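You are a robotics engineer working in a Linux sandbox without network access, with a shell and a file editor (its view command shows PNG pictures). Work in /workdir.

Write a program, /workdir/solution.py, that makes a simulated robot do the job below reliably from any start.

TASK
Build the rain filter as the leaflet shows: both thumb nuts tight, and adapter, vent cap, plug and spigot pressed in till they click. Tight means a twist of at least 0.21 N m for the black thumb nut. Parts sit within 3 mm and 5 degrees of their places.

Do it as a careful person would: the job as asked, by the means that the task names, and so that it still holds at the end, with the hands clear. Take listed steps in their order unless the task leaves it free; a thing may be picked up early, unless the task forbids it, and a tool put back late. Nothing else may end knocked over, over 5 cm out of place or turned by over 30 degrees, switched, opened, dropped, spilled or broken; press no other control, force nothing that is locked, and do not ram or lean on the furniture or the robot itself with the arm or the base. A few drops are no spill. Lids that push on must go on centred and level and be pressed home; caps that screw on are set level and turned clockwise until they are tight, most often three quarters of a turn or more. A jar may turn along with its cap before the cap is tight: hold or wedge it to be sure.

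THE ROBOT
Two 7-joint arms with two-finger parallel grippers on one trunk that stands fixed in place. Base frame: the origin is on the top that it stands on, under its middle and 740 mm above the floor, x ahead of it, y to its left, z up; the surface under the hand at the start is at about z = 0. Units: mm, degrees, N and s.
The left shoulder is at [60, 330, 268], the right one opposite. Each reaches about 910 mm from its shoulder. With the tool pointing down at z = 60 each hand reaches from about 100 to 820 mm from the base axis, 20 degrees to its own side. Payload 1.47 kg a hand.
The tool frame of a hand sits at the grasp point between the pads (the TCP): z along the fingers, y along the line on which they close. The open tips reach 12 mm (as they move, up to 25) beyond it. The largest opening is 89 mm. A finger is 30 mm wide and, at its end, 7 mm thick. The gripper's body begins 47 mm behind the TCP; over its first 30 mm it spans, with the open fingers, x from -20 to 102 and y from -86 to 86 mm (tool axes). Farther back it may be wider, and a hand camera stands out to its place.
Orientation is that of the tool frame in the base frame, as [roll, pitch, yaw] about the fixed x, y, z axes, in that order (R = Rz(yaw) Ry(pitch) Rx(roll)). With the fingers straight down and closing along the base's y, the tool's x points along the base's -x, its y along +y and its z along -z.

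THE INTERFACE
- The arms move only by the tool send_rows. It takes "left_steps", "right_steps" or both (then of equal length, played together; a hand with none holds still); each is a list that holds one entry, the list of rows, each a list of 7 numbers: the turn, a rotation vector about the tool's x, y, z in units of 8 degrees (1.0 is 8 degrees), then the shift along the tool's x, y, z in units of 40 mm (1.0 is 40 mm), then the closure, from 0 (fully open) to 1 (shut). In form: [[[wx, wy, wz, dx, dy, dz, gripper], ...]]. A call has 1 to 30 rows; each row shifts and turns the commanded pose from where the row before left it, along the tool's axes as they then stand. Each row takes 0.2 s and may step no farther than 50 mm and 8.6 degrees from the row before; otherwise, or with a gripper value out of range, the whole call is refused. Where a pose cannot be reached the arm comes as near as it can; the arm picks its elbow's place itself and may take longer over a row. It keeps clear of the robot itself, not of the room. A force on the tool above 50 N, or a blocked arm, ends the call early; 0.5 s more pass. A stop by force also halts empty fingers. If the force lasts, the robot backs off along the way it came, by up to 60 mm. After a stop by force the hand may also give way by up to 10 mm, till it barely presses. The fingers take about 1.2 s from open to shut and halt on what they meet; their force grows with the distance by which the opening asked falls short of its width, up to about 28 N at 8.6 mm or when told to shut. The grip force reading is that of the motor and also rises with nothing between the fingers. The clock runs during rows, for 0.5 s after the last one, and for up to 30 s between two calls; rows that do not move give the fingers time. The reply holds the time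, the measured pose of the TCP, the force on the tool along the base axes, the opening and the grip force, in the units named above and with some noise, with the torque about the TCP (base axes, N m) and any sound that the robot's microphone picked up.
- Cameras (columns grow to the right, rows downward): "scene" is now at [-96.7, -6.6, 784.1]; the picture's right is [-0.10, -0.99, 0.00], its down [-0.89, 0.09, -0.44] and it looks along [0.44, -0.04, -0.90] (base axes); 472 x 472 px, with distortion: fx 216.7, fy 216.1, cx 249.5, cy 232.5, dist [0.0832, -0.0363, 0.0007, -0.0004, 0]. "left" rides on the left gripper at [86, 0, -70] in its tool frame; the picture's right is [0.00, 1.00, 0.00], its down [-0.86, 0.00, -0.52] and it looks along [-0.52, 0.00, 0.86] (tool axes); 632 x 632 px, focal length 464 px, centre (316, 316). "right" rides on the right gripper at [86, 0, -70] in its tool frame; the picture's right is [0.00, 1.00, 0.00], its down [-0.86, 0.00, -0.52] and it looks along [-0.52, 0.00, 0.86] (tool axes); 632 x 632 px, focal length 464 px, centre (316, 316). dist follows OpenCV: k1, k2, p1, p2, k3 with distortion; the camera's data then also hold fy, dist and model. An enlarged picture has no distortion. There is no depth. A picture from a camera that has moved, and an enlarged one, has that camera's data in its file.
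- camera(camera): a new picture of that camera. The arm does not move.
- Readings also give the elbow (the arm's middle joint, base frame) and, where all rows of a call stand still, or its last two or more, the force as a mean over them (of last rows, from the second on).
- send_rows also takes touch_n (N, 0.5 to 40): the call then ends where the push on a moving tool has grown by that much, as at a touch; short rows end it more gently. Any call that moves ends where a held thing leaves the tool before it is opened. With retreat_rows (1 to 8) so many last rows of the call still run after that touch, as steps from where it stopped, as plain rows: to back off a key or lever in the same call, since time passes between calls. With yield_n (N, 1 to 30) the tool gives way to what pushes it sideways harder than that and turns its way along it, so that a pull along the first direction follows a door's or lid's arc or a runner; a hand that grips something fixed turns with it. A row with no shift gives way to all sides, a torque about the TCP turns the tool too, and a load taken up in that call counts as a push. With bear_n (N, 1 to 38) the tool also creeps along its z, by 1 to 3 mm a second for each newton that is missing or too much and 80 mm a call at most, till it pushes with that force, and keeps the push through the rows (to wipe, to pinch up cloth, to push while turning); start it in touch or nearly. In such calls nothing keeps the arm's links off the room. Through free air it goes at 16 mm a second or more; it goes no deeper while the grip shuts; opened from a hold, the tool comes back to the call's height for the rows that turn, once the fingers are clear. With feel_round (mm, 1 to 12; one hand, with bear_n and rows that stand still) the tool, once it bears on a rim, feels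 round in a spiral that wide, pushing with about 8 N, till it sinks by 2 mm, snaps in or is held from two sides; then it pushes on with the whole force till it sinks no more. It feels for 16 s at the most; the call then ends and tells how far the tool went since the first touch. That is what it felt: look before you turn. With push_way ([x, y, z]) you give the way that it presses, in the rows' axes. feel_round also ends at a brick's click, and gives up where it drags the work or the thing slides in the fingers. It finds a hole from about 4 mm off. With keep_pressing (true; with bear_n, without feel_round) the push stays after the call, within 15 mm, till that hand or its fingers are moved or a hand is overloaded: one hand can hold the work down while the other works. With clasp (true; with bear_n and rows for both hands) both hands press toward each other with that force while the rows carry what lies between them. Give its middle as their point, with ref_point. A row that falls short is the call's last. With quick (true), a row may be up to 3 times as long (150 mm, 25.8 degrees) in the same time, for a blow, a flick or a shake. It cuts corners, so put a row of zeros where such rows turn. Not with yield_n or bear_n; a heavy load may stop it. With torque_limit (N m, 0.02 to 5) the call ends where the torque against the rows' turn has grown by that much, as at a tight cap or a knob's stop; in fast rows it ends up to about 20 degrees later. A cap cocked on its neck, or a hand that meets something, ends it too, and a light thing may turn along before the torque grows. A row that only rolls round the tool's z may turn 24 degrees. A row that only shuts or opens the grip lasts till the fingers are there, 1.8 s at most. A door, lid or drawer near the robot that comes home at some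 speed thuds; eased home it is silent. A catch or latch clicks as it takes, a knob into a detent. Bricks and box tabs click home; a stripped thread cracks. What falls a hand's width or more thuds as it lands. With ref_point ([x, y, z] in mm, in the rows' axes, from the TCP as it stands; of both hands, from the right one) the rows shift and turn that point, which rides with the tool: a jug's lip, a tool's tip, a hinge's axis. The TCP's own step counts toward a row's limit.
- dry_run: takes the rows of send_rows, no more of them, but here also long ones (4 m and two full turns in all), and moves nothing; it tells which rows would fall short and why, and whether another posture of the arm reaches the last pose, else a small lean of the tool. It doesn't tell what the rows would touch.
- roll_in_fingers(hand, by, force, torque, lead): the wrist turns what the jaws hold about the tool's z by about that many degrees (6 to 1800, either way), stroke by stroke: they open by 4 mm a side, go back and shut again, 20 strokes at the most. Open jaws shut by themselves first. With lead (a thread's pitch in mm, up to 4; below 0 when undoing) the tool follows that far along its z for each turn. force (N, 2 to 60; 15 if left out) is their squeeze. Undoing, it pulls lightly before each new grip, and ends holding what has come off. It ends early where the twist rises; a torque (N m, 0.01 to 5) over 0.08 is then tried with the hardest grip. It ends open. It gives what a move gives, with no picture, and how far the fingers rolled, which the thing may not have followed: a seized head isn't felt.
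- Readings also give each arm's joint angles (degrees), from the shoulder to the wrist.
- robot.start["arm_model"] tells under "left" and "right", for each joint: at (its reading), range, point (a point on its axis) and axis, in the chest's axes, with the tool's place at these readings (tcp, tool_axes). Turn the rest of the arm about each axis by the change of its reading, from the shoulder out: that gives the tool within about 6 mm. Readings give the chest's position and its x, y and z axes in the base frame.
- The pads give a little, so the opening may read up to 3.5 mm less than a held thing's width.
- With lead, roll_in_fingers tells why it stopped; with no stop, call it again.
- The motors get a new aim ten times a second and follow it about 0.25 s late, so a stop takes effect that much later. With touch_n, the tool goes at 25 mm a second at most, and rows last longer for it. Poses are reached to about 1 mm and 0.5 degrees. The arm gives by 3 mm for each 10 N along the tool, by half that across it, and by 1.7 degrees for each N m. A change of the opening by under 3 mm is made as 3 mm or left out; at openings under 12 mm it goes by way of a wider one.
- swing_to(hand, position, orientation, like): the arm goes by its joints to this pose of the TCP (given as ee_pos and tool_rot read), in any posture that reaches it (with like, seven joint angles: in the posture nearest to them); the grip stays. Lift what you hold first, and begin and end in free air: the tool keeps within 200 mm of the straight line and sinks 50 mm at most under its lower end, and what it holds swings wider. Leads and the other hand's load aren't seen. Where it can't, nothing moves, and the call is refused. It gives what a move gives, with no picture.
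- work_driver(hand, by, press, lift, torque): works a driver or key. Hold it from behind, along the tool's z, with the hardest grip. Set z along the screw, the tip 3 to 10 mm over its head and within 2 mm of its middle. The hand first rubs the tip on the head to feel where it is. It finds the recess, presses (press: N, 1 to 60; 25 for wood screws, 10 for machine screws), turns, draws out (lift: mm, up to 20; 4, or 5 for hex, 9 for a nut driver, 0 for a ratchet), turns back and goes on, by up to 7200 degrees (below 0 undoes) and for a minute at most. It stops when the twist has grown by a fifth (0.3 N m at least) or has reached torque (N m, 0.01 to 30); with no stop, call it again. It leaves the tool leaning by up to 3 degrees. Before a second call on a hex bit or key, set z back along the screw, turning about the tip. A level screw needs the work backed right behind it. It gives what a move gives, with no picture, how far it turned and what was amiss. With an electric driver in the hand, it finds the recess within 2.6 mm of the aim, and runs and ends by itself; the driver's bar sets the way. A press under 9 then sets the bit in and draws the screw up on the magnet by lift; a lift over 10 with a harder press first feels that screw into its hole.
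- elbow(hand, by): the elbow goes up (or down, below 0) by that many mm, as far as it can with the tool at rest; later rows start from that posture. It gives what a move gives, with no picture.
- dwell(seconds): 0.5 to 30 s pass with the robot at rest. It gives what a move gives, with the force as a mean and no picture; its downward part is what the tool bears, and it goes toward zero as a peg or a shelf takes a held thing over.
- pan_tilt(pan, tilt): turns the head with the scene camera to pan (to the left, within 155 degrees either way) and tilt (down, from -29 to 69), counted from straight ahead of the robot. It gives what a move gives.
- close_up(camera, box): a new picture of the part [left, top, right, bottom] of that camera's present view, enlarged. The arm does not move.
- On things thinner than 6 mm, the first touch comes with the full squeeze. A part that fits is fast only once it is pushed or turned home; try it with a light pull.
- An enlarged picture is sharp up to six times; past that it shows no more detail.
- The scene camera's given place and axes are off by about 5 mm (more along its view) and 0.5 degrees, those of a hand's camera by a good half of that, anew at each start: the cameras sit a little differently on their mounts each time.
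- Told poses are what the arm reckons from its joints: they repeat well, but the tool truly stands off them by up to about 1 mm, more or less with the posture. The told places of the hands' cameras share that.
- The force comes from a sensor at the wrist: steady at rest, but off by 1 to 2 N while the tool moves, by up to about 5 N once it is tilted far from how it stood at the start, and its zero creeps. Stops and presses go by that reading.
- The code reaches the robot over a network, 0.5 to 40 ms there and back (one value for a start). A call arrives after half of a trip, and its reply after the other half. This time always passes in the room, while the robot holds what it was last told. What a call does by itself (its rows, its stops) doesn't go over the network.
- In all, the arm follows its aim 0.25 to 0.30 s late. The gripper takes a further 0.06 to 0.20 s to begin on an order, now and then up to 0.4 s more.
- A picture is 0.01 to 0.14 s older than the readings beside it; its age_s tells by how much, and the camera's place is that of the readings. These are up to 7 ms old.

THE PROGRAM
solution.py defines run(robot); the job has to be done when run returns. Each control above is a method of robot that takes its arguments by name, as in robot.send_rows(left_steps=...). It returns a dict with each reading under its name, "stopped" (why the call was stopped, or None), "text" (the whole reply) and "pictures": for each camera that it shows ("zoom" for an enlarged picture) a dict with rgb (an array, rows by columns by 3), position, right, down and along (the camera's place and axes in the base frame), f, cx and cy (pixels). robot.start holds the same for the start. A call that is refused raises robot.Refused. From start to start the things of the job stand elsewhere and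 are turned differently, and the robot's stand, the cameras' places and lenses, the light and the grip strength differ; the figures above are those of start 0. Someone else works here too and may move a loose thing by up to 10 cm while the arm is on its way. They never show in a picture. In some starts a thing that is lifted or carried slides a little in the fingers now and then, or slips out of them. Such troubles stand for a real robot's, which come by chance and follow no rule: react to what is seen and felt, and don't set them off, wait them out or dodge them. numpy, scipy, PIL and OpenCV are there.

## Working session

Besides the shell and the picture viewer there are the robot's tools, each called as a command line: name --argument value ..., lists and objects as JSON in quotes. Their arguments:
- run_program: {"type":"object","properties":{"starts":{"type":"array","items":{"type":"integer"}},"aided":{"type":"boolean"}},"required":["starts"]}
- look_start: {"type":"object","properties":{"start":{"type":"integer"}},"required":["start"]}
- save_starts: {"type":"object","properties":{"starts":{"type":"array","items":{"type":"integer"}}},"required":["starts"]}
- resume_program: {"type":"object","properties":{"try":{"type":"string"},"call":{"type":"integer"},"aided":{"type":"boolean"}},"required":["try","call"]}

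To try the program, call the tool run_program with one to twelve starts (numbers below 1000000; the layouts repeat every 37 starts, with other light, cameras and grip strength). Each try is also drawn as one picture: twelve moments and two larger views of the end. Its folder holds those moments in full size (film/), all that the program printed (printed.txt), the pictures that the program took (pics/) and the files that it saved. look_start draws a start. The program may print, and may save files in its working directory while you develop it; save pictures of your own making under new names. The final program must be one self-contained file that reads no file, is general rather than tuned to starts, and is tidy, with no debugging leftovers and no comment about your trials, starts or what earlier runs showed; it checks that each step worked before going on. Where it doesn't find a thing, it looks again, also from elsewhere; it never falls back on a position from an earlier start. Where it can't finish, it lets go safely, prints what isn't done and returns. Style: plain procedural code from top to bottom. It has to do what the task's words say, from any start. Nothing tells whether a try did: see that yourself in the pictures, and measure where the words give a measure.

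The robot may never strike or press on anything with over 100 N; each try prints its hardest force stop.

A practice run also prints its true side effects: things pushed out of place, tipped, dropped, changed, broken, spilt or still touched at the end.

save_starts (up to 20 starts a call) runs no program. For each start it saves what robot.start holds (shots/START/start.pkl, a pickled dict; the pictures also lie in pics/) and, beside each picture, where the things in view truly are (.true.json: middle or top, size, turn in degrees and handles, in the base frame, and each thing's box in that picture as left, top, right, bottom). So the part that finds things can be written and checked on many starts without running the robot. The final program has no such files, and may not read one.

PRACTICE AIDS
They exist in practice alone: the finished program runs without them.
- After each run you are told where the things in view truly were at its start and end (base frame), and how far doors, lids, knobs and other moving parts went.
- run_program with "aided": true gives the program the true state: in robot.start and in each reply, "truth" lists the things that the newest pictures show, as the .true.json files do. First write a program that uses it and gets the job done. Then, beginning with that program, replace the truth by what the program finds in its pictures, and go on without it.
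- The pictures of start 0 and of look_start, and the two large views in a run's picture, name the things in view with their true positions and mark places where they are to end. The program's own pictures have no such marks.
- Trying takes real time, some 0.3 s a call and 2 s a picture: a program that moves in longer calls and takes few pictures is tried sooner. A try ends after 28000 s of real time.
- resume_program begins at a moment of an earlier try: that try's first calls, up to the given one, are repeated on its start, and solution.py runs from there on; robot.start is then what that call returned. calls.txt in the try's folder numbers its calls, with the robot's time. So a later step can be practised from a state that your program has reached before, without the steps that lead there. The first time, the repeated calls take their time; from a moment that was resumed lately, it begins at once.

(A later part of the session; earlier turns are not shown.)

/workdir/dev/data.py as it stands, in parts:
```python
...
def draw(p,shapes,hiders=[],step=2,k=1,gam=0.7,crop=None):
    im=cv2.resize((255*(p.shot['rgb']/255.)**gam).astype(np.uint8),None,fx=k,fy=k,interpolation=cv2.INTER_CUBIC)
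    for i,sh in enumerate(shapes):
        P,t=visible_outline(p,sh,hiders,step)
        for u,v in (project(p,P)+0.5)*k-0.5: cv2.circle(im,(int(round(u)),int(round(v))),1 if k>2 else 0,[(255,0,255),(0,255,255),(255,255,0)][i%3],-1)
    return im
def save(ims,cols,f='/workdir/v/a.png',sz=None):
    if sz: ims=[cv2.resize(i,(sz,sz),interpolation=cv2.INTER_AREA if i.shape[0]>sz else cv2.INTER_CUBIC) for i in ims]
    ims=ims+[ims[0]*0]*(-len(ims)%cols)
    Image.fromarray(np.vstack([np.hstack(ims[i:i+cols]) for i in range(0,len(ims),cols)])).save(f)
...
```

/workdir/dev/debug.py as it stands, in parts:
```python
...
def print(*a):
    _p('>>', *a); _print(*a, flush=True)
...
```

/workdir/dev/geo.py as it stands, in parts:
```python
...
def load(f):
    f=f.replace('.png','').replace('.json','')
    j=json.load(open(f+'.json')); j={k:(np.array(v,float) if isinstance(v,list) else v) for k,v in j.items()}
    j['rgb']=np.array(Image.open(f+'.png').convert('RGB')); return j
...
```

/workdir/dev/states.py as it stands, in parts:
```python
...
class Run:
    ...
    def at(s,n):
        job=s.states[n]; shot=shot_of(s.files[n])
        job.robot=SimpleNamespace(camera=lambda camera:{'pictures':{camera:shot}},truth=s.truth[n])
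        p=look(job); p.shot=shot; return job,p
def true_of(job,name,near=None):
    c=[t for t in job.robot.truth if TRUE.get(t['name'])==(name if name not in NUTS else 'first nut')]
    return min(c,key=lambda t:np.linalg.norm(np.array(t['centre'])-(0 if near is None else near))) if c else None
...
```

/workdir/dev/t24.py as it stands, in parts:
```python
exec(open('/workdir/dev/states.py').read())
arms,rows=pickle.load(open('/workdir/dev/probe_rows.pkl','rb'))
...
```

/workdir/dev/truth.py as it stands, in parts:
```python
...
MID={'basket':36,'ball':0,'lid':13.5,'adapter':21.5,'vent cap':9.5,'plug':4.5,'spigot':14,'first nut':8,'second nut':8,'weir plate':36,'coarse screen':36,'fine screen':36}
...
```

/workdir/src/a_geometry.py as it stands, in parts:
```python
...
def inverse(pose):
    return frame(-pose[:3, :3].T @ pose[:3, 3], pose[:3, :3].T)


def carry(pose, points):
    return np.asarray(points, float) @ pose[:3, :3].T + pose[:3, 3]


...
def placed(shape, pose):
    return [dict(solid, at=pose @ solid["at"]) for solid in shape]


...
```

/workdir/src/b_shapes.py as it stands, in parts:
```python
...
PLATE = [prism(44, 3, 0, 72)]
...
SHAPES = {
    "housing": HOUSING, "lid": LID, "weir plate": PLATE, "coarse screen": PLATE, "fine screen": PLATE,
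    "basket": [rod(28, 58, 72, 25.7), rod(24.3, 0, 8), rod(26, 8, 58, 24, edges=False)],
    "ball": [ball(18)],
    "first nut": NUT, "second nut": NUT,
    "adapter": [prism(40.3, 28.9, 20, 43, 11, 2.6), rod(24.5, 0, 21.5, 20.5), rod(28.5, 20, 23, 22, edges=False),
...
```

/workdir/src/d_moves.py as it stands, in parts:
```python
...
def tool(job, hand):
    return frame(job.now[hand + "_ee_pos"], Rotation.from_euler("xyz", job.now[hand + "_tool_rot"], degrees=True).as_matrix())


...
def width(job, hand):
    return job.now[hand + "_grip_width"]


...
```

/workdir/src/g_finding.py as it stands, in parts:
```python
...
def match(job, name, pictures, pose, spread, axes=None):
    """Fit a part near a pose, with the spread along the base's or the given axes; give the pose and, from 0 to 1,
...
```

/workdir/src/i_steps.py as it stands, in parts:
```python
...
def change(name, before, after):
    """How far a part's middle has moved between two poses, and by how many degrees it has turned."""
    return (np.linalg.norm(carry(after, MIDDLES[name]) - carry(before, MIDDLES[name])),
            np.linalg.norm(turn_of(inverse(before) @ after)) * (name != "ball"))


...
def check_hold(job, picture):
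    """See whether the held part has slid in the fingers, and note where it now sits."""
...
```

```bash
cd /workdir; python3 dev/calls.py 016_start0 255 268 lid | cut -c1-260; python3 dev/calls.py 016_start1 553 560 plug | cut -c1-260; grep -c "left the tool" runs/016_*/printed.txt;  cut -c1-170 runs/016_start3/printed.txt | awk '/MOUNT plug/{f=1} f' | head -44
```

```text
255 344 l 9r [-0.2  0.2 -0.1] [ 0.1  0.1 25.2] g34 {'touch_n': 5.0} | [390.3 -58.5  81.5] F [0.4 0.1 0.3] T [-0.01, 0.06, 0.0] w 34.0 0.0   ([390.0, -60.0, 64.0], 0, -90)
256 346 l 1r [0. 0. 0.] [0. 0. 0.] g3  | [390.2 -58.5  81.5] F [0.4 0.2 0.5] T [-0.09, 0.05, 0.02] w 12.0 21.3   ([390.0, -60.0, 64.0], 0, -90)
257 camera ([390.0, -60.0, 64.0], 0, -90)
258 347 l 5r [0. 0. 0.] [  0.    0.1 -70. ] g3  | [390.4 -58.9 151.4] F [ 0.1  0.  -1.5] T [0.01, 0.02, -0.01] w 12.0 21.5   ([390.0, -60.0, 133.0], 0, -90)
259 349 l swing_to  | [258.6 -59.1 172.9] F [0.5 0.3 0.2] T [-0.05, 0.08, -0.01] w 4.0 0.0  stopped (left hand): the held thing left the tool; the commanded pose is now the measured one ([260.0, -60.0, 109.0], 0, -90)
260 350 r swing_to  | [-257.8 -514.   392. ] F [0.2 0.4 0.1] T [-0.06, 0.03, 0.0] w 88.8 0.0  stopped (left hand): the held thing left the tool; the commanded pose is now the measured one ([260.0, -60.0, 109.0], 0, -90)
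261 350 r swing_to  | [-257.8 -514.   392. ] F [0.2 0.5 0. ] T [-0.07, 0.03, 0.0] w 88.8 0.0   ([260.0, -60.0, 109.0], 0, -90)
262 353 l swing_to  | [312.9 -62.  226.1] F [0.2 0.  0.4] T [-0.02, 0.02, 0.0] w 4.0 0.0   ([260.0, -60.0, 109.0], 0, -90)
263 355 l 1r [0. 0. 0.] [0. 0. 0.] g89  | [312.7 -62.  225.9] F [0.4 0.2 0.3] T [-0.02, 0.04, 0.0] w 88.8 0.0   ([260.0, -60.0, 109.0], 0, -90)
264 camera ([260.0, -60.0, 109.0], 0, -90)
265 357 r swing_to  | [-257.8 -514.   392. ] F [0.2 0.4 0.1] T [-0.07, 0.02, 0.0] w 88.8 0.1   ([260.0, -60.0, 109.0], 0, -90)
266 358 l swing_to  | [192.1 -61.1 222.5] F [ 0.3 -0.2 -0.4] T [0.04, 0.04, 0.0] w 88.8 0.0   ([260.0, -60.0, 109.0], 0, -90)
267 359 l 1r [0. 0. 0.] [0. 0. 0.] g89  | [192.4 -61.3 222.6] F [ 0.4 -0.3 -0.2] T [0.02, 0.05, 0.0] w 88.8 0.0   ([260.0, -60.0, 109.0], 0, -90)
268 camera ([260.0, -60.0, 109.0], 0, -90)
553 812 l 9r [-0.2 -0.3  0. ] [-0.  -0.8 25.2] g57 {'touch_n': 5.0} | [ 250.5 -325.3   37.2] F [-0.9  0.7  0. ] T [-0.13, -0.14, 0.04] w 56.8 0.1   ([254.0, -335.0, 21.0], 90, 102)
554 814 l 1r [0. 0. 0.] [0. 0. 0.] g26  | [ 250.4 -325.3   37.3] F [-0.9  0.8 -0.1] T [-0.14, -0.12, 0.03] w 34.7 22.4   ([253.0, -335.0, 21.0], 90, 102)
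555 camera ([253.0, -335.0, 21.0], 90, 102)
556 815 l 5r [0. 0. 0.] [-17.8  -0.1 -67.7] g26  | [ 251.1 -325.5  106.9] F [-0.8  0.6 -0.6] T [-0.14, -0.13, 0.04] w 34.7 22.6   ([253.0, -335.0, 91.0], 90, 102)
557 817 l swing_to  | [548.  -93.5 205.8] F [0.9 2.1 0. ] T [-0.25, 0.03, -0.09] w 26.0 0.0 thud stopped (left hand): the held thing left the tool; the commanded pose is now the measured one ([333.0, -117.0, 18.0], 80, 76)
558 819 r swing_to  | [-258.4 -514.   391.7] F [ 1.1  0.2 -0.9] T [-0.01, 0.16, -0.01] w 42.1 0.0   ([332.0, -113.0, 13.0], 90, 90)
559 820 l swing_to  | [490.7 -93.5 227.6] F [-0.8  0.8 -0.6] T [-0.12, -0.15, -0.03] w 26.0 0.1   ([332.0, -113.0, 13.0], 90, 90)
560 822 l 1r [0. 0. 0.] [0. 0. 0.] g89  | [490.9 -93.5 227.9] F [-0.7  0.9 -0.3] T [-0.11, -0.14, -0.03] w 88.8 0.0   ([332.0, -113.0, 13.0], 90, 90)
runs/016_start0/printed.txt:3
runs/016_start1/printed.txt:2
runs/016_start13/printed.txt:0
runs/016_start16/printed.txt:0
runs/016_start20/printed.txt:0
runs/016_start25/printed.txt:0
runs/016_start27/printed.txt:0
runs/016_start3/printed.txt:0
runs/016_start33/printed.txt:0
runs/016_start34/printed.txt:0
runs/016_start4/printed.txt:0
runs/016_start7/printed.txt:0
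[505 745s] == MOUNT plug
[505 745s]   plan plug left lean 80 span 26 open 48 cost 6.1 staged False 2.3s
[518 770s]   find plug n=1 0.75 0.1s at [ 311.3 -335.3   21. ] err [ 0.3 -1.3 -0. ] tilt 90/90
[520 772s]   find plug n=2 0.76 0.1s at [ 311.5 -335.2   21.1] err [ 0.5 -1.2  0.1] tilt 90/90
[525 779s]   feel short -1.0 F [-0.6  0.2  0.2] 
[528 783s]   took w=25.9 at [ 311.3 -335.1   90.7] err [ 0.3 -1.1  0.7] tilt 90/90
[534 790s]   !! check_hold: it has slid in the fingers
[534 790s]   !! put: it has slid in the fingers
plug: it has slid in the fingers
[534 790s]   !! put: this grip does not suit its place
plug: this grip does not suit its place
[534 790s]   !! put: this grip does not suit its place
plug: this grip does not suit its place
[534 790s]   !! put: this grip does not suit its place
plug: this grip does not suit its place
[540 800s]   !! check_hold: it has slid in the fingers
[540 800s]   !! put: it has slid in the fingers
plug: it has slid in the fingers
[542 801s]   !! check_hold: it has slid in the fingers
[542 801s]   !! put: it has slid in the fingers
plug: it has slid in the fingers
[544 803s]   hold [0.6 0.  0. ] at [ 311.6 -335.5   59.9] err [-0.4 -1.5  0.9] tilt 90/90
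[546 804s]   hold [0.6 0.  0. ] at [ 311.3 -335.    36.6] err [ 0.3 -1.   0.6] tilt 91/90
[551 810s]   feel short 4.0 F [-0.5  0.   0.9] 
[553 813s]   plan plug left lean 80 span 26 open 33 cost 6.6 staged False 2.4s
[557 819s]   find plug n=1 0.72 0.1s at [ 311.1 -331.6   21.6] err [ 0.1 -1.6  0.6] tilt 90/90
[559 820s]   find plug n=2 0.73 0.1s at [ 311.1 -331.6   21.7] err [ 0.1 -1.6  0.7] tilt 90/90
[564 826s]   feel short -0.5 F [-0.4  0.2  0.5] 
[567 829s]   took w=25.9 at [ 310.9 -331.6   91.7] err [-0.1 -1.6  0.7] tilt 90/90
[572 835s]   !! check_hold: it has slid in the fingers
[572 835s]   !! put: it has slid in the fingers
plug: it has slid in the fingers
[572 835s]   !! put: this grip does not suit its place
plug: this grip does not suit its place
[572 835s]   !! put: this grip does not suit its place
plug: this grip does not suit its place
[572 835s]   !! put: this grip does not suit its place
plug: this grip does not suit its place
[576 844s]   !! check_hold: it has slid in the fingers
[576 844s]   !! put: it has slid in the fingers
plug: it has slid in the fingers
[578 848s]   !! put: swing_to was refused: it found no way there; nothing moved
plug: swing_to was refused: it found no way there; nothing moved
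[579 848s]   !! put: swing_to was refused: it found no way there; nothing moved
```

```bash
cd /workdir; cat > dev/slips.py <<'E'
import pickle,glob,sys,numpy as np,re
np.set_printoptions(precision=0,suppress=True)
for run in sorted(glob.glob('/workdir/runs/'+sys.argv[1])):
    try: f=open(run+'/log.pkl','rb')
    except OSError: continue
    out=[]
    while True:
        try: n,name,a,r=pickle.load(f)
        except EOFError: break
        if 'left the tool' in str(r.get('stopped')) or 'thud' in str(r.get('heard')): out.append((n,name,round(r['time_s']),r.get('heard')))
    try: t=open(run+'/debug.txt').read()
    except OSError: t=open(run+'/printed.txt').read()
    sl=re.findall(r'([a-z ]+): it has (slid|left)',''.join(l for l in t.splitlines(True) if '!!' not in l))
    print(run[-12:],out,[(a.strip(),b) for a,b in sl])
E
python3 dev/slips.py '01[56]*'
```

```text
s/015_start0 [(543, 'send_rows', 818, None), (562, 'send_rows', 842, None), (588, 'send_rows', 884, None), (605, 'send_rows', 911, None), (626, 'send_rows', 939, None), (715, 'send_rows', 1056, None)] [('coarse screen', 'slid'), ('adapter', 'slid')]
s/015_start2 [(561, 'send_rows', 848, None)] [('fine screen', 'slid'), ('fine screen', 'slid')]
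s/015_start5 [(558, 'send_rows', 809, None), (577, 'send_rows', 834, None), (605, 'send_rows', 879, None), (628, 'send_rows', 910, None), (658, 'send_rows', 950, None), (681, 'send_rows', 978, None), (690, 'send_rows', 989, 'thud'), (691, 'send_rows', 991, 'thud')] []
s/016_start0 [(259, 'swing_to', 349, None), (260, 'swing_to', 350, None)] [('fine screen', 'slid')]
s/016_start1 [(492, 'send_rows', 730, None), (557, 'swing_to', 817, 'thud')] []
/016_start13 [] []
/016_start16 [] []
/016_start20 [] []
/016_start25 [(520, 'send_rows', 780, None)] []
/016_start27 [] []
s/016_start3 [] [('plug', 'slid'), ('plug', 'slid'), ('plug', 'slid'), ('plug', 'slid'), ('plug', 'slid')]
/016_start33 [] []
/016_start34 [] []
s/016_start4 [] [('coarse screen', 'slid')]
s/016_start7 [] []
```

```bash
cd /workdir; python3 dev/calls.py 016_start1 489 495 vent | cut -c1-250; python3 dev/calls.py 016_start25 518 523 vent | cut -c1-250; python3 dev/calls.py 016_start3 526 546 plug | cut -c1-220
```

```text
489 725 r 3r [0. 0. 0.] [-0.6 -0.4  3. ] g42  | [261.   12.1 144.6] F [-1.2 -3.8 19.4] T [-0.23, 0.32, 0.0] w 41.6 4.1   ([476.0, -191.0, 10.0], 0, -128)
490 726 r 3r [0. 0. 0.] [-0.9 -0.5  3. ] g42  | [260.8  12.  144.3] F [-0.3 -4.8 23.2] T [-0.23, 0.28, 0.01] w 42.1 5.5   ([476.0, -191.0, 10.0], 0, -128)
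491 728 r 3r [0. 0. 0.] [-1.1 -0.3  3. ] g42  | [260.4  11.5 144.2] F [-2.8 -5.1 28.5] T [-0.39, 0.27, -0.01] w 38.4 7.2 snap  ([476.0, -191.0, 10.0], 0, -128)
492 730 r 3r [0. 0. 0.] [-1.6 -1.2 -8.9] g42  | [258.5   9.6 145. ] F [1.8 4.6 9.2] T [-0.06, 0.09, 0.01] w 42.1 0.1  stopped in row 3 (right hand): the held thing left the tool; the commanded pose is now the measured one ([476.0, -191.0, 10.0], 0, -
493 731 r 3r [0. 0. 0.] [ 1.3  0.2 -3.1] g42  | [259.1  10.7 148.2] F [ 0.9  0.2 -1. ] T [0.03, 0.14, 0.0] w 42.1 0.1   ([476.0, -191.0, 10.0], 0, -128)
494 732 r 2r [ 0.2 -0.8 -0.2] [ 0.7  1.1 -6.6] g42  | [260.2  11.4 154.8] F [ 0.9  0.4 -1. ] T [-0.04, 0.11, 0.0] w 42.1 0.1   ([476.0, -191.0, 10.0], 0, -128)
495 733 r 4r [0. 0. 0.] [ -0.  -0. -60.] g42  | [260.4  11.5 214.7] F [ 0.9  0.2 -0.7] T [-0.02, 0.12, 0.0] w 42.1 0.1   ([476.0, -191.0, 10.0], 0, -128)
518 776 l 3r [0. 0. 0.] [ 2.  -0.7 -5. ] g42  | [ 258.9 -287.   143.8] F [-1.5 -4.  11.8] T [0.08, -0.22, 0.07] w 37.2 0.1   ([383.0, -514.0, 10.0], 0, 53)
519 778 l 3r [0. 0. 0.] [ 1.1  0.1 -3.5] g42  | [ 259.8 -286.4  141.9] F [-1.6 -1.5  8.3] T [0.13, -0.03, 0.05] w 48.4 3.9   ([383.0, -514.0, 10.0], 0, 53)
520 780 l 3r [0. 0. 0.] [ 0.3  0.1 -2.5] g42  | [ 259.3 -286.7  143.3] F [-1.1 -1.   6.4] T [0.09, -0.15, -0.01] w 42.4 0.1  stopped in row 3 (left hand): the held thing left the tool; the commanded pose is now the measured one ([383.0, -514.0, 10.0]
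521 781 l 3r [0. 0. 0.] [ 0.2 -0.1 -1.9] g42  | [ 259.4 -286.5  144.6] F [-0.9 -0.3 -0. ] T [0.04, -0.14, 0.0] w 42.4 0.0   ([383.0, -514.0, 10.0], 0, 53)
522 782 l 2r [-0.2 -0.2  0.2] [ 0.6 -0.4 -9.5] g42  | [ 260.1 -287.1  154.6] F [-1.1 -0.2 -0.4] T [0.04, -0.16, -0.01] w 42.4 0.1   ([383.0, -514.0, 10.0], 0, 53)
523 783 l 5r [0. 0. 0.] [  0.   0. -60.] g42  | [ 260.1 -287.5  214.3] F [-1.1 -0.4 -0.4] T [0.04, -0.15, 0.0] w 42.4 0.0   ([383.0, -514.0, 10.0], 0, 53)
526 781 l 1r [0. 0. 0.] [0. 0. 0.] g17  | [ 292.3 -334.6   43.7] F [-0.7  0.3  0.3] T [-0.08, -0.08, -0.01] w 25.9 27.3   ([311.0, -334.0, 21.0], 90, -92)
527 camera ([311.0, -334.0, 21.0], 90, -92)
528 783 l 5r [0. 0. 0.] [-12.5  -0.4 -68.9] g17  | [ 292.3 -334.2  112.8] F [-0.5  0.1  0.3] T [-0.05, -0.05, 0.0] w 25.9 27.0   ([311.0, -334.0, 90.0], 90, -92)
529 785 l swing_to  | [ 274.8 -226.   192.5] F [-0.4  0.3  0. ] T [-0.06, -0.05, -0.01] w 25.9 27.5   ([290.0, -218.0, 169.0], 84, -47)
530 786 l swing_to  | [ 204.7 -116.   179.7] F [-0.5  0.1  0.3] T [-0.04, -0.05, -0.01] w 25.9 27.6   ([222.0, -111.0, 157.0], 87, -68)
531 788 l swing_to  | [150.3  12.4 133.4] F [-0.3 -0.2 -0.1] T [-0.01, -0.06, -0.01] w 25.9 27.3   ([168.0, 13.0, 111.0], 90, -90)
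532 789 l swing_to  | [150.1  12.   63.4] F [0.2 0.4 0.3] T [-0.09, 0.04, -0.01] w 25.9 26.9   ([168.0, 13.0, 41.0], 90, -90)
533 790 l 2r [-0.  0. -0.] [-0.   0.2 -0.4] g17  | [150.4  12.   63.7] F [-0.4  0.4  0.1] T [-0.07, -0.05, -0.01] w 25.9 27.7   ([168.0, 13.0, 42.0], 90, -90)
534 camera ([168.0, 13.0, 42.0], 90, -90)
535 792 l swing_to  | [ 103.3 -150.1  166.4] F [-0.6  0.1  0.2] T [-0.03, -0.05, 0.01] w 25.9 27.7   ([121.0, -162.0, 147.0], 98, -133)
536 795 l swing_to  | [ 374.2 -145.3  193.2] F [-0.5  0.3  0.1] T [-0.05, -0.03, -0.01] w 25.9 27.9   ([398.0, -142.0, 176.0], 104, -76)
537 797 l swing_to  | [ 289.4 -325.8   89.4] F [-0.9 -0.1  0.1] T [0.01, -0.08, 0.04] w 25.9 27.8   ([311.0, -330.0, 70.0], 99, -92)
538 799 l 2r [0.1 0.2 0. ] [ 0.3 -0.3  0.2] g17  | [ 288.5 -327.3   89.4] F [-0.4  0.   0.3] T [-0.02, -0.01, 0.01] w 25.9 27.6   ([310.0, -332.0, 70.0], 98, -92)
539 800 l 2r [ 0.1 -0.1  0.1] [-0.3  0.5  0.1] g17  | [ 289.3 -326.6   88.9] F [-0.5  0.2  0. ] T [-0.04, -0.05, 0.01] w 25.9 27.7   ([311.0, -331.0, 70.0], 98, -92)
540 camera ([311.0, -331.0, 70.0], 98, -92)
541 801 l swing_to  | [ 292.  -327.2   85.5] F [-0.5  0.3  0.4] T [-0.05, -0.07, 0.01] w 25.9 27.5   ([308.0, -333.0, 62.0], 85, -92)
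542 camera ([308.0, -333.0, 62.0], 85, -92)
543 803 l swing_to  | [ 293.3 -328.9   81.1] F [-0.3 -0.1  0.4] T [0.0, -0.03, 0.01] w 25.9 27.3   ([312.0, -334.0, 59.0], 90, -92)
544 camera ([312.0, -334.0, 59.0], 90, -92)
545 804 l 3r [ 0.  -0.2  0.2] [ 4.3  6.1 22.1] g17  | [ 292.8 -328.4   57.6] F [-0.7  0.2  0.4] T [-0.04, -0.08, 0.02] w 25.9 27.6   ([311.0, -334.0, 36.0], 90, -92)
546 camera ([311.0, -334.0, 36.0], 90, -92)
```

```bash
cd /workdir; cat > dev/t25.py <<'E'
exec(open('/workdir/dev/states.py').read())
R=Run('016_start3'); ims=[]
for n in (534,540,542):
    job,p=R.at(n); h=job.working; at=tool(job,h); before=at@job.held.pose
    try: check_hold(job,p)
    except Trouble as e: print(e)
    after=at@job.held.pose; print(n,job.score,match(job,'plug',[p],before,(0.15,0.1,0.15,0.1,0.3,0.1),at[:3,:3])[1],change('plug',before,after))
    im=draw(p,[placed(SHAPES['plug'],before),placed(SHAPES['plug'],after)],p.robot,1.0,k=2)
    ims.append(im[300:1000,280:980])
save(ims,3,sz=520)
E
OMP_NUM_THREADS=1 python3 dev/t25.py
```

```text
it has slid in the fingers
534 [ 0.2 11.7  8.9] 0.16742403928023245 (np.float64(11.73966401980109), np.float64(8.914609912881266))
it has slid in the fingers
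540 [ 0.3 10.1 13.8] 0.16150966063529798 (np.float64(10.130429804759414), np.float64(13.836452161535874))
it has slid in the fingers
542 [0.5 4.7 4.8] 0.3117025857318383 (np.float64(4.706815809561779), np.float64(4.769537092814546))
```

View /workdir/v/a.png

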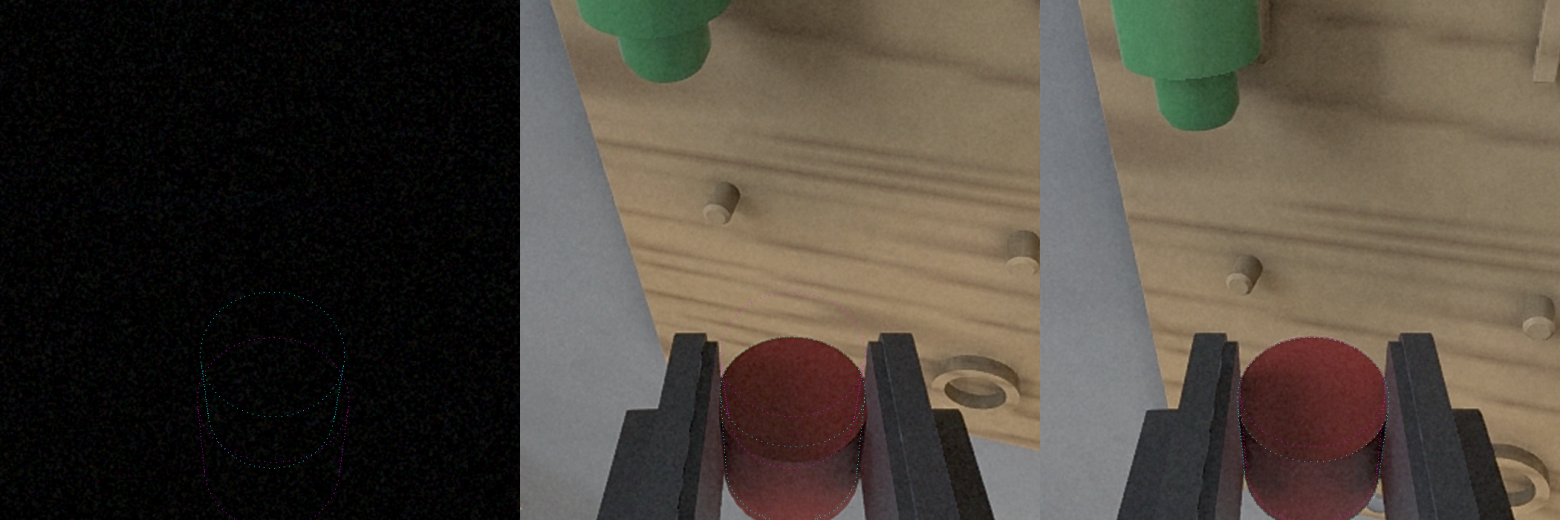

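```bash
cd /workdir; for k in 1 25; do cut -c1-170 runs/016_start$k/printed.txt | awk '/MOUNT adapter/{f=1} /MOUNT vent/{f=0} f' | tail -12; done; grep -h "PUSH" runs/016_start*/printed.txt | cut -c1-100; python3 dev/calls.py 016_start1 464 482 adapter | cut -c1-200
```

```text
[450 677s]   hold [0.4 0.  0. ] at [259.6  11.  158.5] err [ 0.6  0.  -0.5] tilt 0/0
[450 677s]   housing 0.47 [259.4 -60.3  -0.8] -0.06
[452 679s]   hold [0.4 0.  0. ] at [259.6  12.2 145.4] err [ 0.6  0.2 -0.6] tilt 1/0
[452 679s]   housing 0.51 [259.7 -59.6  -0.9] -0.13
[456 685s]   feel short 4.7 F [ 1.1 -0.4 -0.1] 
[463 693s]   PUSH clicked False F [-1.4 -3.9 27.1] 
[472 703s]   housing 0.51 [260.1 -60.7  -0.3] -0.07
[472 703s]   seat [0.6 0.5 0.4] at [260.   11.3 124.5] err [ 0.   0.3 -0.5] tilt 0/0
[478 710s]   housing 0.53 [260.  -60.7  -0.1] -0.16
[483 716s]   feel short 0.7 F [ 1.2  0.6 -1.3] 
[485 719s]   feel short -0.5 F [ 0.8  0.3 -0.4] 
[491 728s]   PUSH clicked True F [-3.9 -5.6 29.5] 
[468 713s]   hold [0.5 0.1 0.1] at [ 261.1 -287.6  160.1] err [-0.9  0.4 -0.9] tilt 0/1
[468 713s]   housing 0.57 [ 259.5 -358.9   -0.6] 0.04
[470 714s]   hold [0.4 0.1 0. ] at [ 259.4 -288.   145.4] err [-0.6  1.  -0.6] tilt 0/1
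[470 714s]   housing 0.57 [ 259.4 -359.    -0.8] 0.06
[476 723s]   feel short 4.1 F [-0.8  0.1  0.8] 
[485 734s]   PUSH clicked False F [-0.1  1.2 26.3] 
[494 743s]   housing 0.59 [ 259.6 -358.8   -1.1] 0.04
[494 743s]   seat [0.6 0.4 0.2] at [ 259.6 -287.2  123.9] err [-0.4  0.8 -1.1] tilt 0/0
[500 750s]   housing 0.51 [ 259.8 -358.6   -1. ] 0.14
[505 756s]   feel short -1.0 F [-1.2 -0.4  0.1] 
[507 759s]   feel short 0.0 F [-1.  -0.2 -0.2] 
[516 772s]   PUSH clicked True F [ 0.3  2.9 30.2] 
[463 693s]   PUSH clicked False F [-1.4 -3.9 27.1] 
[491 728s]   PUSH clicked True F [-3.9 -5.6 29.5] 
[530 782s]   PUSH clicked True F [-2.1  5.2 20.8] 
[502 761s]   PUSH clicked True F [-0.3 -5.2 22.1] 
[545 818s]   PUSH clicked True F [-2.4  4.6 20.4] 
[584 879s]   PUSH clicked True F [-24.3   2.    2.6] 
[650 962s]   PUSH clicked True F [-27.9   0.3   2.5] 
[462 673s]   PUSH clicked True F [-5.  -3.6 25.4] 
[497 714s]   PUSH clicked True F [-3.8 -1.7 23.2] 
[533 761s]   PUSH clicked True F [-7.4  0.6 -3.2] 
[490 726s]   PUSH clicked True F [-1.9 -2.1 24.6] 
[527 770s]   PUSH clicked False F [-2.2 -0.6 21.8] 
[559 816s]   PUSH clicked True F [-1.4  5.  28.9] 
[666 951s]   PUSH clicked True F [-13.4  -0.9   3.1] 
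[706 1003s]   PUSH clicked True F [-32.8   4.7  -0.5] 
[485 734s]   PUSH clicked False F [-0.1  1.2 26.3] 
[516 772s]   PUSH clicked True F [ 0.3  2.9 30.2] 
[554 825s]   PUSH clicked True F [-2.8  1.9 24.8] 
[462 683s]   PUSH clicked True F [-3.8  5.7 23.3] 
[498 736s]   PUSH clicked True F [-2.3 -4.3 25.6] 
[465 715s]   PUSH clicked True F [-2.9 -0.1 27.4] 
[502 757s]   PUSH clicked True F [-1.5  0.4 19.6] 
[520 773s]   PUSH clicked True F [-1.9 -4.9 18.6] 
[561 828s]   PUSH clicked True F [-3.2  4.  15.2] 
[590 863s]   PUSH clicked True F [-12.1   0.8   0.7] 
[629 908s]   PUSH clicked True F [-24.   -1.2   1.9] 
464 694 r 3r [0. 0. 0.] [ 1.2  1.1 -7.2] g49  | [258.   10.5 142. ] F [ 3.3  5.2 10.8] T [0.01, -0.16, 0.02] w 58.0 23.8   ([260.0, 11.0, 125.0], 1, 90)
465 696 r 3r [0. 0. 0.] [ 1.3 -1.6 -2.5] g49  | [258.1  10.6 142.2] F [3.2 5.1 6. ] T [0.08, -0.1, 0.01] w 58.0 23.4   ([260.0, 11.0, 125.0], 1, 90)
466 697 r 3r [0. 0. 0.] [ 0.9 -1.5 -1.1] g49  | [258.1  10.8 142.2] F [2.4 2.3 5.8] T [-0.01, -0.12, 0.0] w 58.0 23.1   ([260.0, 11.0, 125.0], 1, 90)
467 698 r 3r [0. 0. 0.] [ 0.7 -0.7 -1.1] g49  | [258.4  10.8 142.3] F [1.3 2.8 4.5] T [0.01, -0.08, 0.0] w 58.0 22.7   ([260.0, 11.0, 125.0], 2, 90)
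468 699 r 3r [0. 0. 0.] [ 0.3 -0.8 -0.7] g49  | [258.5  10.9 142.4] F [0.8 1.5 3.7] T [0.04, -0.05, 0.02] w 58.0 22.3   ([260.0, 11.0, 125.0], 2, 90)
469 701 r 1r [0. 0. 0.] [0. 0. 0.] g70  | [258.4  10.8 142.5] F [ 0.9  0.4 -0.7] T [0.0, 0.12, 0.0] w 69.9 0.3   ([260.0, 11.0, 125.0], 0, 90)
470 702 r 4r [0. 0. 0.] [ -0.  -0. -60.] g70  | [244.8   9.8 197.3] F [ 0.9 -0.3 -1.2] T [0.08, 0.09, 0.01] w 69.9 0.0   ([260.0, 11.0, 125.0], 0, 90)
471 703 r 2r [ 0.1  0.  -0. ] [ 1.8 -0.8 -3.6] g70  | [246.3  10.2 201.5] F [ 1.1  0.1 -1. ] T [0.0, 0.12, 0.0] w 69.9 0.0   ([260.0, 11.0, 125.0], 0, 90)
472 camera ([260.0, 11.0, 125.0], 0, 90)
473 704 l swing_to  | [-258.3  513.7  392.1] F [-0.7  1.  -0.2] T [-0.16, -0.11, 0.02] w 38.4 0.0   ([260.0, 11.0, 125.0], 0, 90)
474 705 r 1r [0. 0. 0.] [0. 0. 0.] g42  | [246.2  10.1 201.3] F [ 1.1  0.  -1. ] T [0.02, 0.13, 0.0] w 42.1 0.0   ([260.0, 11.0, 125.0], 0, 90)
475 708 r swing_to  | [260.4  10.5 214.1] F [ 0.8  0.7 -0.9] T [-0.09, 0.1, 0.0] w 42.1 0.1   ([260.0, 11.0, 125.0], 0, 90)
476 708 r 1r [0. 0. 0.] [0. 0. 0.] g42  | [260.4  10.5 214.1] F [ 0.9  0.6 -1. ] T [-0.08, 0.11, 0.0] w 42.1 0.1   ([260.0, 11.0, 125.0], 0, 90)
477 710 r 3r [-0.2 -0.1 -0.1] [ 0.7  0.1 29.5] g42  | [260.   11.7 184.7] F [ 1.1  0.3 -1.2] T [-0.03, 0.15, 0.0] w 42.1 0.1   ([260.0, 11.0, 125.0], 0, 90)
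478 camera ([260.0, 11.0, 125.0], 0, 90)
479 711 r 2r [0.1 0.1 0.3] [-0.2  0.2 -0.1] g42  | [260.   11.6 184.8] F [ 1.1  0.4 -0.4] T [-0.04, 0.15, -0.01] w 42.1 0.0   ([260.0, 11.0, 125.0], 0, 90)
480 712 r 2r [ 0.1  0.1 -0. ] [-0.2  0.2 -0. ] g42  | [260.9  11.4 185.1] F [ 1.2  0.4 -1.2] T [-0.04, 0.16, 0.0] w 42.1 0.2   ([260.0, 11.0, 125.0], 0, 90)
481 713 r 2r [-0.1 -0.2 -0. ] [-0.1 -0.3  0.2] g42  | [259.9  11.6 185. ] F [ 0.7  0.5 -1. ] T [-0.05, 0.09, 0.0] w 42.1 0.1   ([260.0, 11.0, 125.0], 0, 90)
482 714 r 2r [-0.2  0.1 -0. ] [-0.2  0.3  0.1] g42  | [260.8  11.5 184.9] F [ 0.8  0.6 -0.8] T [-0.06, 0.1, 0.01] w 42.1 0.0   ([260.0, 11.0, 125.0], 0, 90)
```

```bash
cd /workdir; python3 dev/calls.py 016_start1 456 463 adapter | cut -c1-200;  python3 dev/calls.py 016_start25 476 485 adapter | cut -c1-200; cut -c1-170 runs/016_start20/printed.txt | awk '/MOUNT vent/{f=1} /MOUNT plug/{f=0} f' | tail -12; python3 dev/calls.py 016_start20 519 528 vent | cut -c1-200
```

```text
456 685 r 9r [-0.1 -0.  -0.1] [-4.9  0.1 24.7] g49 {'touch_n': 5.0} | [257.9  11.7 146.3] F [ 1.1 -0.4 -0.1] T [-0.03, 0.11, 0.0] w 58.0 23.7  stopped in row 9 (right hand): the force on the tool chan
457 686 r 3r [0. 0. 0.] [-0.6  0.1  2.9] g49  | [258.1  11.8 146.2] F [ 0.1 -2.8  5.4] T [-0.07, 0.09, 0.01] w 58.0 23.2   ([260.0, 12.0, 125.0], 0, 90)
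458 688 r 3r [0. 0. 0.] [-0.8  0.6  2.9] g49  | [258.2  11.8 146.1] F [-1.  -4.3 10.9] T [-0.15, 0.12, 0.01] w 58.0 23.3   ([260.0, 12.0, 125.0], 0, 90)
459 689 r 3r [0. 0. 0.] [-1.   0.9  2.9] g49  | [258.1  12.  146.1] F [-0.1 -5.4 15.9] T [-0.16, 0.13, -0.01] w 58.0 23.3   ([260.0, 12.0, 125.0], 0, 90)
460 690 r 3r [0. 0. 0.] [-0.8  1.1  2.9] g49  | [258.1  12.  146. ] F [-0.4 -6.2 21.2] T [-0.15, 0.16, 0.01] w 58.0 23.7   ([260.0, 12.0, 125.0], 0, 90)
461 691 r 3r [0. 0. 0.] [-0.9  1.2  2.9] g49  | [258.   12.  145.6] F [-1.  -6.5 25. ] T [-0.23, 0.05, -0.01] w 58.0 23.4   ([260.0, 12.0, 125.0], 0, 90)
462 692 r 3r [0. 0. 0.] [-1.   1.3  2.8] g49  | [258.4  12.  143.6] F [-0.5 -5.2 25.8] T [-0.12, 0.07, 0.0] w 58.0 23.3   ([260.0, 12.0, 124.0], 1, 90)
463 693 r 3r [0. 0. 0.] [-1.   1.1  2.8] g49  | [258.3  11.8 141.4] F [-0.5 -4.  26. ] T [-0.12, 0.01, -0.02] w 58.0 23.9   ([260.0, 12.0, 124.0], 1, 90)
476 723 l 9r [-0.1  0.1 -0.2] [-0.4  0.3 25. ] g49 {'touch_n': 5.0} | [ 260.4 -287.8  147.9] F [-0.8  0.1  0.8] T [-0.03, -0.17, 0.0] w 58.0 22.1  stopped in row 9 (left hand): the force on the tool c
477 724 l 3r [0. 0. 0.] [ 0.1 -0.1  3. ] g49  | [ 260.4 -287.8  147.8] F [-0.2  0.6  4.1] T [-0.02, -0.2, 0.01] w 58.0 22.7   ([260.0, -288.0, 125.0], 0, -90)
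478 726 l 3r [0. 0. 0.] [ 0.2 -0.2  3. ] g49  | [ 260.4 -287.8  147.7] F [-0.9  0.9  8. ] T [0.05, -0.2, 0.01] w 58.0 22.3   ([260.0, -288.0, 125.0], 0, -90)
479 727 l 3r [0. 0. 0.] [ 0.1 -0.2  3. ] g49  | [ 260.5 -287.9  147.7] F [-1.2  2.9 12.2] T [0.11, -0.18, 0.01] w 58.0 22.6   ([260.0, -289.0, 125.0], 0, -90)
480 728 l 3r [0. 0. 0.] [-0.  -0.6  3. ] g49  | [ 260.7 -288.   147.6] F [-1.7  5.5 16.6] T [0.19, -0.16, 0.01] w 58.0 22.3   ([260.0, -289.0, 125.0], 0, -90)
481 729 l 3r [0. 0. 0.] [-0.1 -1.2  3. ] g49  | [ 260.7 -287.9  147.6] F [-1.4  3.7 19.7] T [0.25, -0.12, 0.01] w 58.0 23.0   ([260.0, -289.0, 125.0], 0, -90)
482 730 l 3r [0. 0. 0.] [-0.1 -0.8  3. ] g49  | [ 260.7 -287.7  147.5] F [-1.3  2.  22.9] T [0.24, -0.12, 0.0] w 58.0 22.1   ([260.0, -289.0, 125.0], 0, -90)
483 731 l 3r [0. 0. 0.] [-0.  -0.5  3. ] g49  | [ 260.7 -287.8  146.6] F [-1.6  3.8 25.8] T [0.22, -0.15, 0.01] w 58.0 22.9   ([260.0, -289.0, 125.0], 0, -90)
484 732 l 3r [0. 0. 0.] [-0.1 -0.9  3. ] g49  | [ 260.6 -287.7  143.9] F [-1.3  1.5 26.2] T [0.14, -0.16, 0.01] w 58.0 23.5   ([260.0, -288.0, 124.0], 1, -90)
485 734 l 3r [0. 0. 0.] [-0.1 -0.4  3. ] g49  | [ 260.7 -287.6  141.5] F [-1.4  1.1 26.2] T [0.13, -0.17, 0.01] w 58.0 23.1   ([260.0, -288.0, 124.0], 1, -90)
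[514 756s]   hold [0.6 0.  0. ] at [ 259.5 -242.9  145.3] err [-0.5 -0.9 -0.7] tilt 0/1
[514 756s]   housing 0.52 [ 259.4 -161.4   -0.3] 0.13
[516 757s]   hold [0.6 0.1 0. ] at [ 259.4 -244.1  128.2] err [-0.6 -0.1 -0.8] tilt 0/1
[516 757s]   housing 0.51 [ 259.5 -161.3   -0.1] 0.11
[522 764s]   feel short 3.9 F [0.2 0.  1. ] 
[527 770s]   PUSH clicked False F [-2.2 -0.6 21.8] 
[534 777s]   housing 0.59 [ 259.5 -161.1    0.1] 0.14
[534 777s]   seat [0.8 0.2 0.4] at [ 259.5 -243.4  111.5] err [-0.5 -0.4 -0.5] tilt 0/0
[546 800s]   housing 0.54 [ 259.1 -160.4   -0.4] 0.18
[549 804s]   feel short 0.2 F [0.4 0.1 0.2] 
[551 807s]   feel short 4.6 F [0.1 0.3 1.1] 
[559 816s]   PUSH clicked True F [-1.4  5.  28.9] 
519 760 r 2r [-0.1 -0.  -0.1] [ 0.2 -0.2 -0.1] g15  | [ 264.4 -240.1  149.7] F [0.4 0.  0.4] T [0.04, 0.05, 0.01] w 24.0 22.3   ([260.0, -243.0, 129.0], 1, -147)
520 760 r 2r [ 0.  -0.   0.2] [-0.3  0.4 -0.1] g15  | [ 264.2 -241.1  150.3] F [0.2 0.  0.5] T [0.02, 0.03, 0.01] w 24.0 22.3   ([260.0, -244.0, 129.0], 1, -147)
521 762 r 3r [0. 0. 0.] [0. 0. 0.] g15  | [ 263.9 -241.2  150.2] F [0.4 0.1 0.3] T [0.02, 0.05, 0.0] w 24.0 22.8   ([260.0, -244.0, 129.0], 1, -147)
522 764 r 8r [0.1 0.1 0. ] [ 4.7 -0.  20.8] g15 {'touch_n': 5.0} | [ 264.6 -240.6  132.8] F [0.2 0.  1. ] T [0.02, 0.08, 0.01] w 24.0 22.7  stopped in row 8 (right hand): the force on the tool changed
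523 765 r 3r [0. 0. 0.] [ 0.6 -0.   2.9] g15  | [ 264.7 -240.5  132.6] F [-2.9 -1.3  8.8] T [-0.05, 0.21, 0.01] w 24.0 22.3   ([261.0, -243.0, 111.0], 0, -147)
524 766 r 3r [0. 0. 0.] [-0.1 -0.1  3.1] g15  | [ 264.7 -240.6  132.5] F [-6.2 -0.4 16.3] T [-0.02, 0.26, -0.01] w 24.0 22.4   ([261.0, -243.0, 111.0], 0, -147)
525 767 r 3r [0. 0. 0.] [-0.6 -0.6  3.2] g15  | [ 265.  -240.1  131. ] F [-3.2 -3.  18.9] T [-0.11, 0.23, 0.01] w 24.0 22.8   ([260.0, -243.0, 111.0], 0, -146)
526 769 r 3r [0. 0. 0.] [-0.3  0.2  3.1] g15  | [ 265.3 -240.2  129.3] F [-2.6  0.7 19.3] T [-0.01, 0.23, -0.01] w 24.0 22.6   ([261.0, -243.0, 111.0], 0, -146)
527 770 r 3r [0. 0. 0.] [ 0.1 -0.4  3. ] g15  | [ 265.3 -240.1  127.4] F [-1.8 -0.5 22.1] T [0.01, 0.17, 0.0] w 24.0 22.8   ([261.0, -243.0, 111.0], 0, -145)
528 771 r 3r [0. 0. 0.] [-1.7 -0.2 -5.4] g15  | [ 264.4 -240.1  127.5] F [6.1 1.1 6.8] T [0.07, 0.0, 0.01] w 24.0 22.7   ([260.0, -243.0, 111.0], 0, -145)
```

```bash
cd /workdir; cat > dev/t26.py <<'E'
exec(open('/workdir/dev/states.py').read())
# true slides: middle of the held part in the tool frame, call by call
for run in sorted(os.path.basename(p) for p in glob.glob('/workdir/runs/'+sys.argv[1])):
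    try: R=Run(run)
    except Exception as e: continue
    keys=sorted(k for k in R.states if isinstance(k,int)); last=None
    for k in keys:
        job=R.states[k]
        if not job.held: last=None; continue
        name=job.held.name; at=tool(job,job.working); c=carry(at@job.held.pose,[0,0,MID[name]])
        job.robot=SimpleNamespace(truth=R.truth[k]); t=true_of(job,name,c)
        if not t: continue
        e=carry(inverse(at),t['centre'])-carry(job.held.pose,[0,0,MID[name]])
        est=np.degrees(np.arccos(np.clip((at@job.held.pose)[2,2],-1,1)))
        if np.linalg.norm(e)>2.6 or (name!='ball' and abs(est-t['tilt'])>2.5): print(run,k,name,'true-est in tool',e,'tilt est/true',round(est),t['tilt'],'gravity in tool',-at[2,:3],'w',width(job,job.working))
E
OMP_NUM_THREADS=1 python3 dev/t26.py '01[56]*'
```

```text
015_start0 200 coarse screen true-est in tool [-0.2  0.6 13. ] tilt est/true 1 1 gravity in tool [0. 0. 1.] w 6.0
015_start0 203 coarse screen true-est in tool [ 0.2 -0.6  2.2] tilt est/true 0 3 gravity in tool [-0.1 -0.   1. ] w 6.0
015_start0 206 coarse screen true-est in tool [ 0.8 -0.   3.2] tilt est/true 0 3 gravity in tool [-0.1 -0.   1. ] w 6.0
015_start0 505 adapter true-est in tool [3.  0.3 4. ] tilt est/true 0 2 gravity in tool [ 0.4 -0.   0.9] w 80.8
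015_start2 161 weir plate true-est in tool [-0.2  0.4  5.8] tilt est/true 0 1 gravity in tool [0. 0. 1.] w 5.9
015_start2 165 weir plate true-est in tool [-0.8  0.1  5.1] tilt est/true 0 1 gravity in tool [ 0. -0.  1.] w 5.9
015_start2 241 fine screen true-est in tool [-3.   0.5  1.4] tilt est/true 0 2 gravity in tool [-0. -0.  1.] w 5.9
015_start2 259 fine screen true-est in tool [-4.9 -0.8 -2.8] tilt est/true 0 11 gravity in tool [-0. -0.  1.] w 5.9
015_start2 262 fine screen true-est in tool [ 7.  -0.1 -5.1] tilt est/true 0 10 gravity in tool [-0.4  0.   0.9] w 5.9
015_start2 265 fine screen true-est in tool [ 1.4 -0.1 -6.5] tilt est/true 0 1 gravity in tool [-0.2 -0.   1. ] w 5.9
015_start2 267 fine screen true-est in tool [ 1.2  0.5 -6.1] tilt est/true 0 2 gravity in tool [-0.2  0.   1. ] w 5.9
015_start5 231 fine screen true-est in tool [-1.2  0.1  2.6] tilt est/true 0 1 gravity in tool [0. 0. 1.] w 6.0
016_start0 229 fine screen true-est in tool [-2.4  0.   1.7] tilt est/true 1 4 gravity in tool [-0. -0.  1.] w 6.0
016_start3 212 fine screen true-est in tool [-1.9  0.1  1.9] tilt est/true 0 2 gravity in tool [ 0. -0.  1.] w 6.1
016_start3 540 plug true-est in tool [ -3.1   1.6 -11.1] tilt est/true 90 98 gravity in tool [0.3 0.3 0.9] w 25.9
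016_start3 542 plug true-est in tool [ 3.6  1.3 -3. ] tilt est/true 90 85 gravity in tool [0.1 0.3 1. ] w 25.9
016_start3 576 plug true-est in tool [-3.   0.1 -4.3] tilt est/true 90 110 gravity in tool [ 0.5 -0.   0.9] w 25.9
016_start33 528 spigot true-est in tool [ 2.2  0.1 -1.7] tilt est/true 90 89 gravity in tool [ 0.2 -0.   1. ] w 25.6
016_start33 530 spigot true-est in tool [ 2.7 -0.4 -1.8] tilt est/true 90 89 gravity in tool [0.2 0.  1. ] w 25.6
016_start4 131 ball true-est in tool [ 2.9 -0.8 -2. ] tilt est/true 0 17 gravity in tool [0. 0. 1.] w 35.7
016_start4 193 coarse screen true-est in tool [-0.2 -0.2 -7.9] tilt est/true 0 0 gravity in tool [-0.  0.  1.] w 6.1
016_start4 196 coarse screen true-est in tool [ 0.5  0.3 -7.4] tilt est/true 1 0 gravity in tool [0. 0. 1.] w 6.1
016_start4 207 coarse screen true-est in tool [-1.7  0.2 -7.5] tilt est/true 0 2 gravity in tool [-0.  0.  1.] w 6.1
016_start4 212 coarse screen true-est in tool [-1.6 -0.3 -7. ] tilt est/true 0 1 gravity in tool [-0.  0.  1.] w 6.1
```

```bash
cd /workdir; cut -c1-150 runs/016_start4/printed.txt | awk '/MOUNT coarse/{f=1} /MOUNT fine/{f=0} f'; grep "find.*screen\|find weir" runs/016_start4/printed.txt | head -3; cat > dev/t27.py <<'E'
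exec(open('/workdir/dev/states.py').read())
ims=[]
for run,n in (('016_start4',186),('016_start4',193),('016_start4',196),('015_start2',165),('016_start0',229),('016_start0',231)):
    R=Run(run); n=min((k for k in R.states if isinstance(k,int) and k>=n)); job,p=R.at(n)
    sh=[placed(PLATE,tool(job,job.working)@job.held.pose)] if job.held else [placed(PLATE,job.places['coarse screen'])]
    ims.append(draw(p,sh,p.robot,2,k=1)[0:632,166:466])
save(ims,6)
E
OMP_NUM_THREADS=1 python3 dev/t27.py
```

```text
[171 241s] == MOUNT coarse screen
[171 241s]   plan coarse screen left lean 0 span 6 open 28 cost 2.7 staged False 0.2s
[175 245s]   find coarse screen n=1 0.84 0.1s at [364.1 257.6  44. ] err [-0.9 -0.4  0. ] tilt 0/0
[177 246s]   find coarse screen n=2 0.84 0.3s at [364.9 257.8  44. ] err [-0.1 -0.2  0. ] tilt 0/0
[182 253s]   feel short -0.2 F [-0.1  0.2 -0.6] 
[185 256s]   took w=6.1 at [364.3 258.4 114.6] err [-0.7 -0.6 -0.4] tilt 1/0
[188 258s]   hold [0.4 0.  0. ] at [258.8  29.3 155.9] err [-0.2  0.3 -0.1] tilt 0/0
[188 258s]   housing 0.75 [258.5  40.3  -0.1] -0.14
[190 260s]   !! check_hold: it has slid in the fingers
[190 260s]   !! put: it has slid in the fingers
coarse screen: it has slid in the fingers
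[193 263s]   hold [0.5 0.  0. ] at [259.2  29.8 156.1] err [ 0.2 -0.2 -7.9] tilt 0/0
[193 263s]   housing 0.76 [258.3  40.   -0.1] -0.09
[196 265s]   hold [0.5 0.4 1.6] at [258.1  29.3 137.9] err [-0.9  0.3 -7.1] tilt 2/0
[196 265s]   housing 0.75 [258.   40.1  -0. ] -0.11
[202 273s]   feel short -0.6 F [ 0.6  0.  -0.6] 
[203 277s]   feel short 21.2 F [ 3.5  0.4 -0.8] 
[203 277s]   !! put: it does not go in
coarse screen: it does not go in
[207 284s]   hold [0.4 0.2 0.2] at [257.9  29.8 155.5] err [-2.1 -0.2 -7.5] tilt 0/2
[207 284s]   housing 0.76 [259.3  40.3  -0.1] -0.08
[212 289s]   hold [0.4 0.  0. ] at [259.3  30.3 138. ] err [-1.7  0.3 -7. ] tilt 0/1
[212 289s]   housing 0.74 [259.3  40.3   0. ] -0.13
[218 297s]   feel short 0.1 F [ 0.3 -0.1 -0.8] 
[219 302s]   feel short -0.6 F [-2.9 -0.1  0.5] 
[222 305s]   housing 0.73 [259.5  40.2  -0. ] -0.04
[222 305s]   seat [0.7 0.5 0.1] at [259.6  30.1  56. ] err [-1.4  0.1 -0. ] tilt 0/0
[74 89s]   find coarse screen n=9 0.81 1.0s at [363.8 257.8  44. ] err [-1.2 -0.2  0. ] tilt 0/0
[74 89s]   find fine screen n=9 0.58 1.0s at [363.9 342.2  44.4] err [-1.1  0.2  0.4] tilt 1/0
[74 89s]   find weir plate n=9 0.47 0.8s at [363.7 300.   44. ] err [-1.3 -0.  -0. ] tilt 0/0Traceback (most recent call last):
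  File "/workdir/dev/t27.py", line 4, in <module>
    R=Run(run); n=min((k for k in R.states if isinstance(k,int) and k>=n)); job,p=R.at(n)
                                                                                  ~~~~^^^
  File "<string>", line 18, in at
  File "<string>", line 1095, in look
  File "<string>", line 1087, in snap
  File "<string>", line 423, in call
AttributeError: 'types.SimpleNamespace' object has no attribute 'clicked'. Did you mean: 'clicks'?
```

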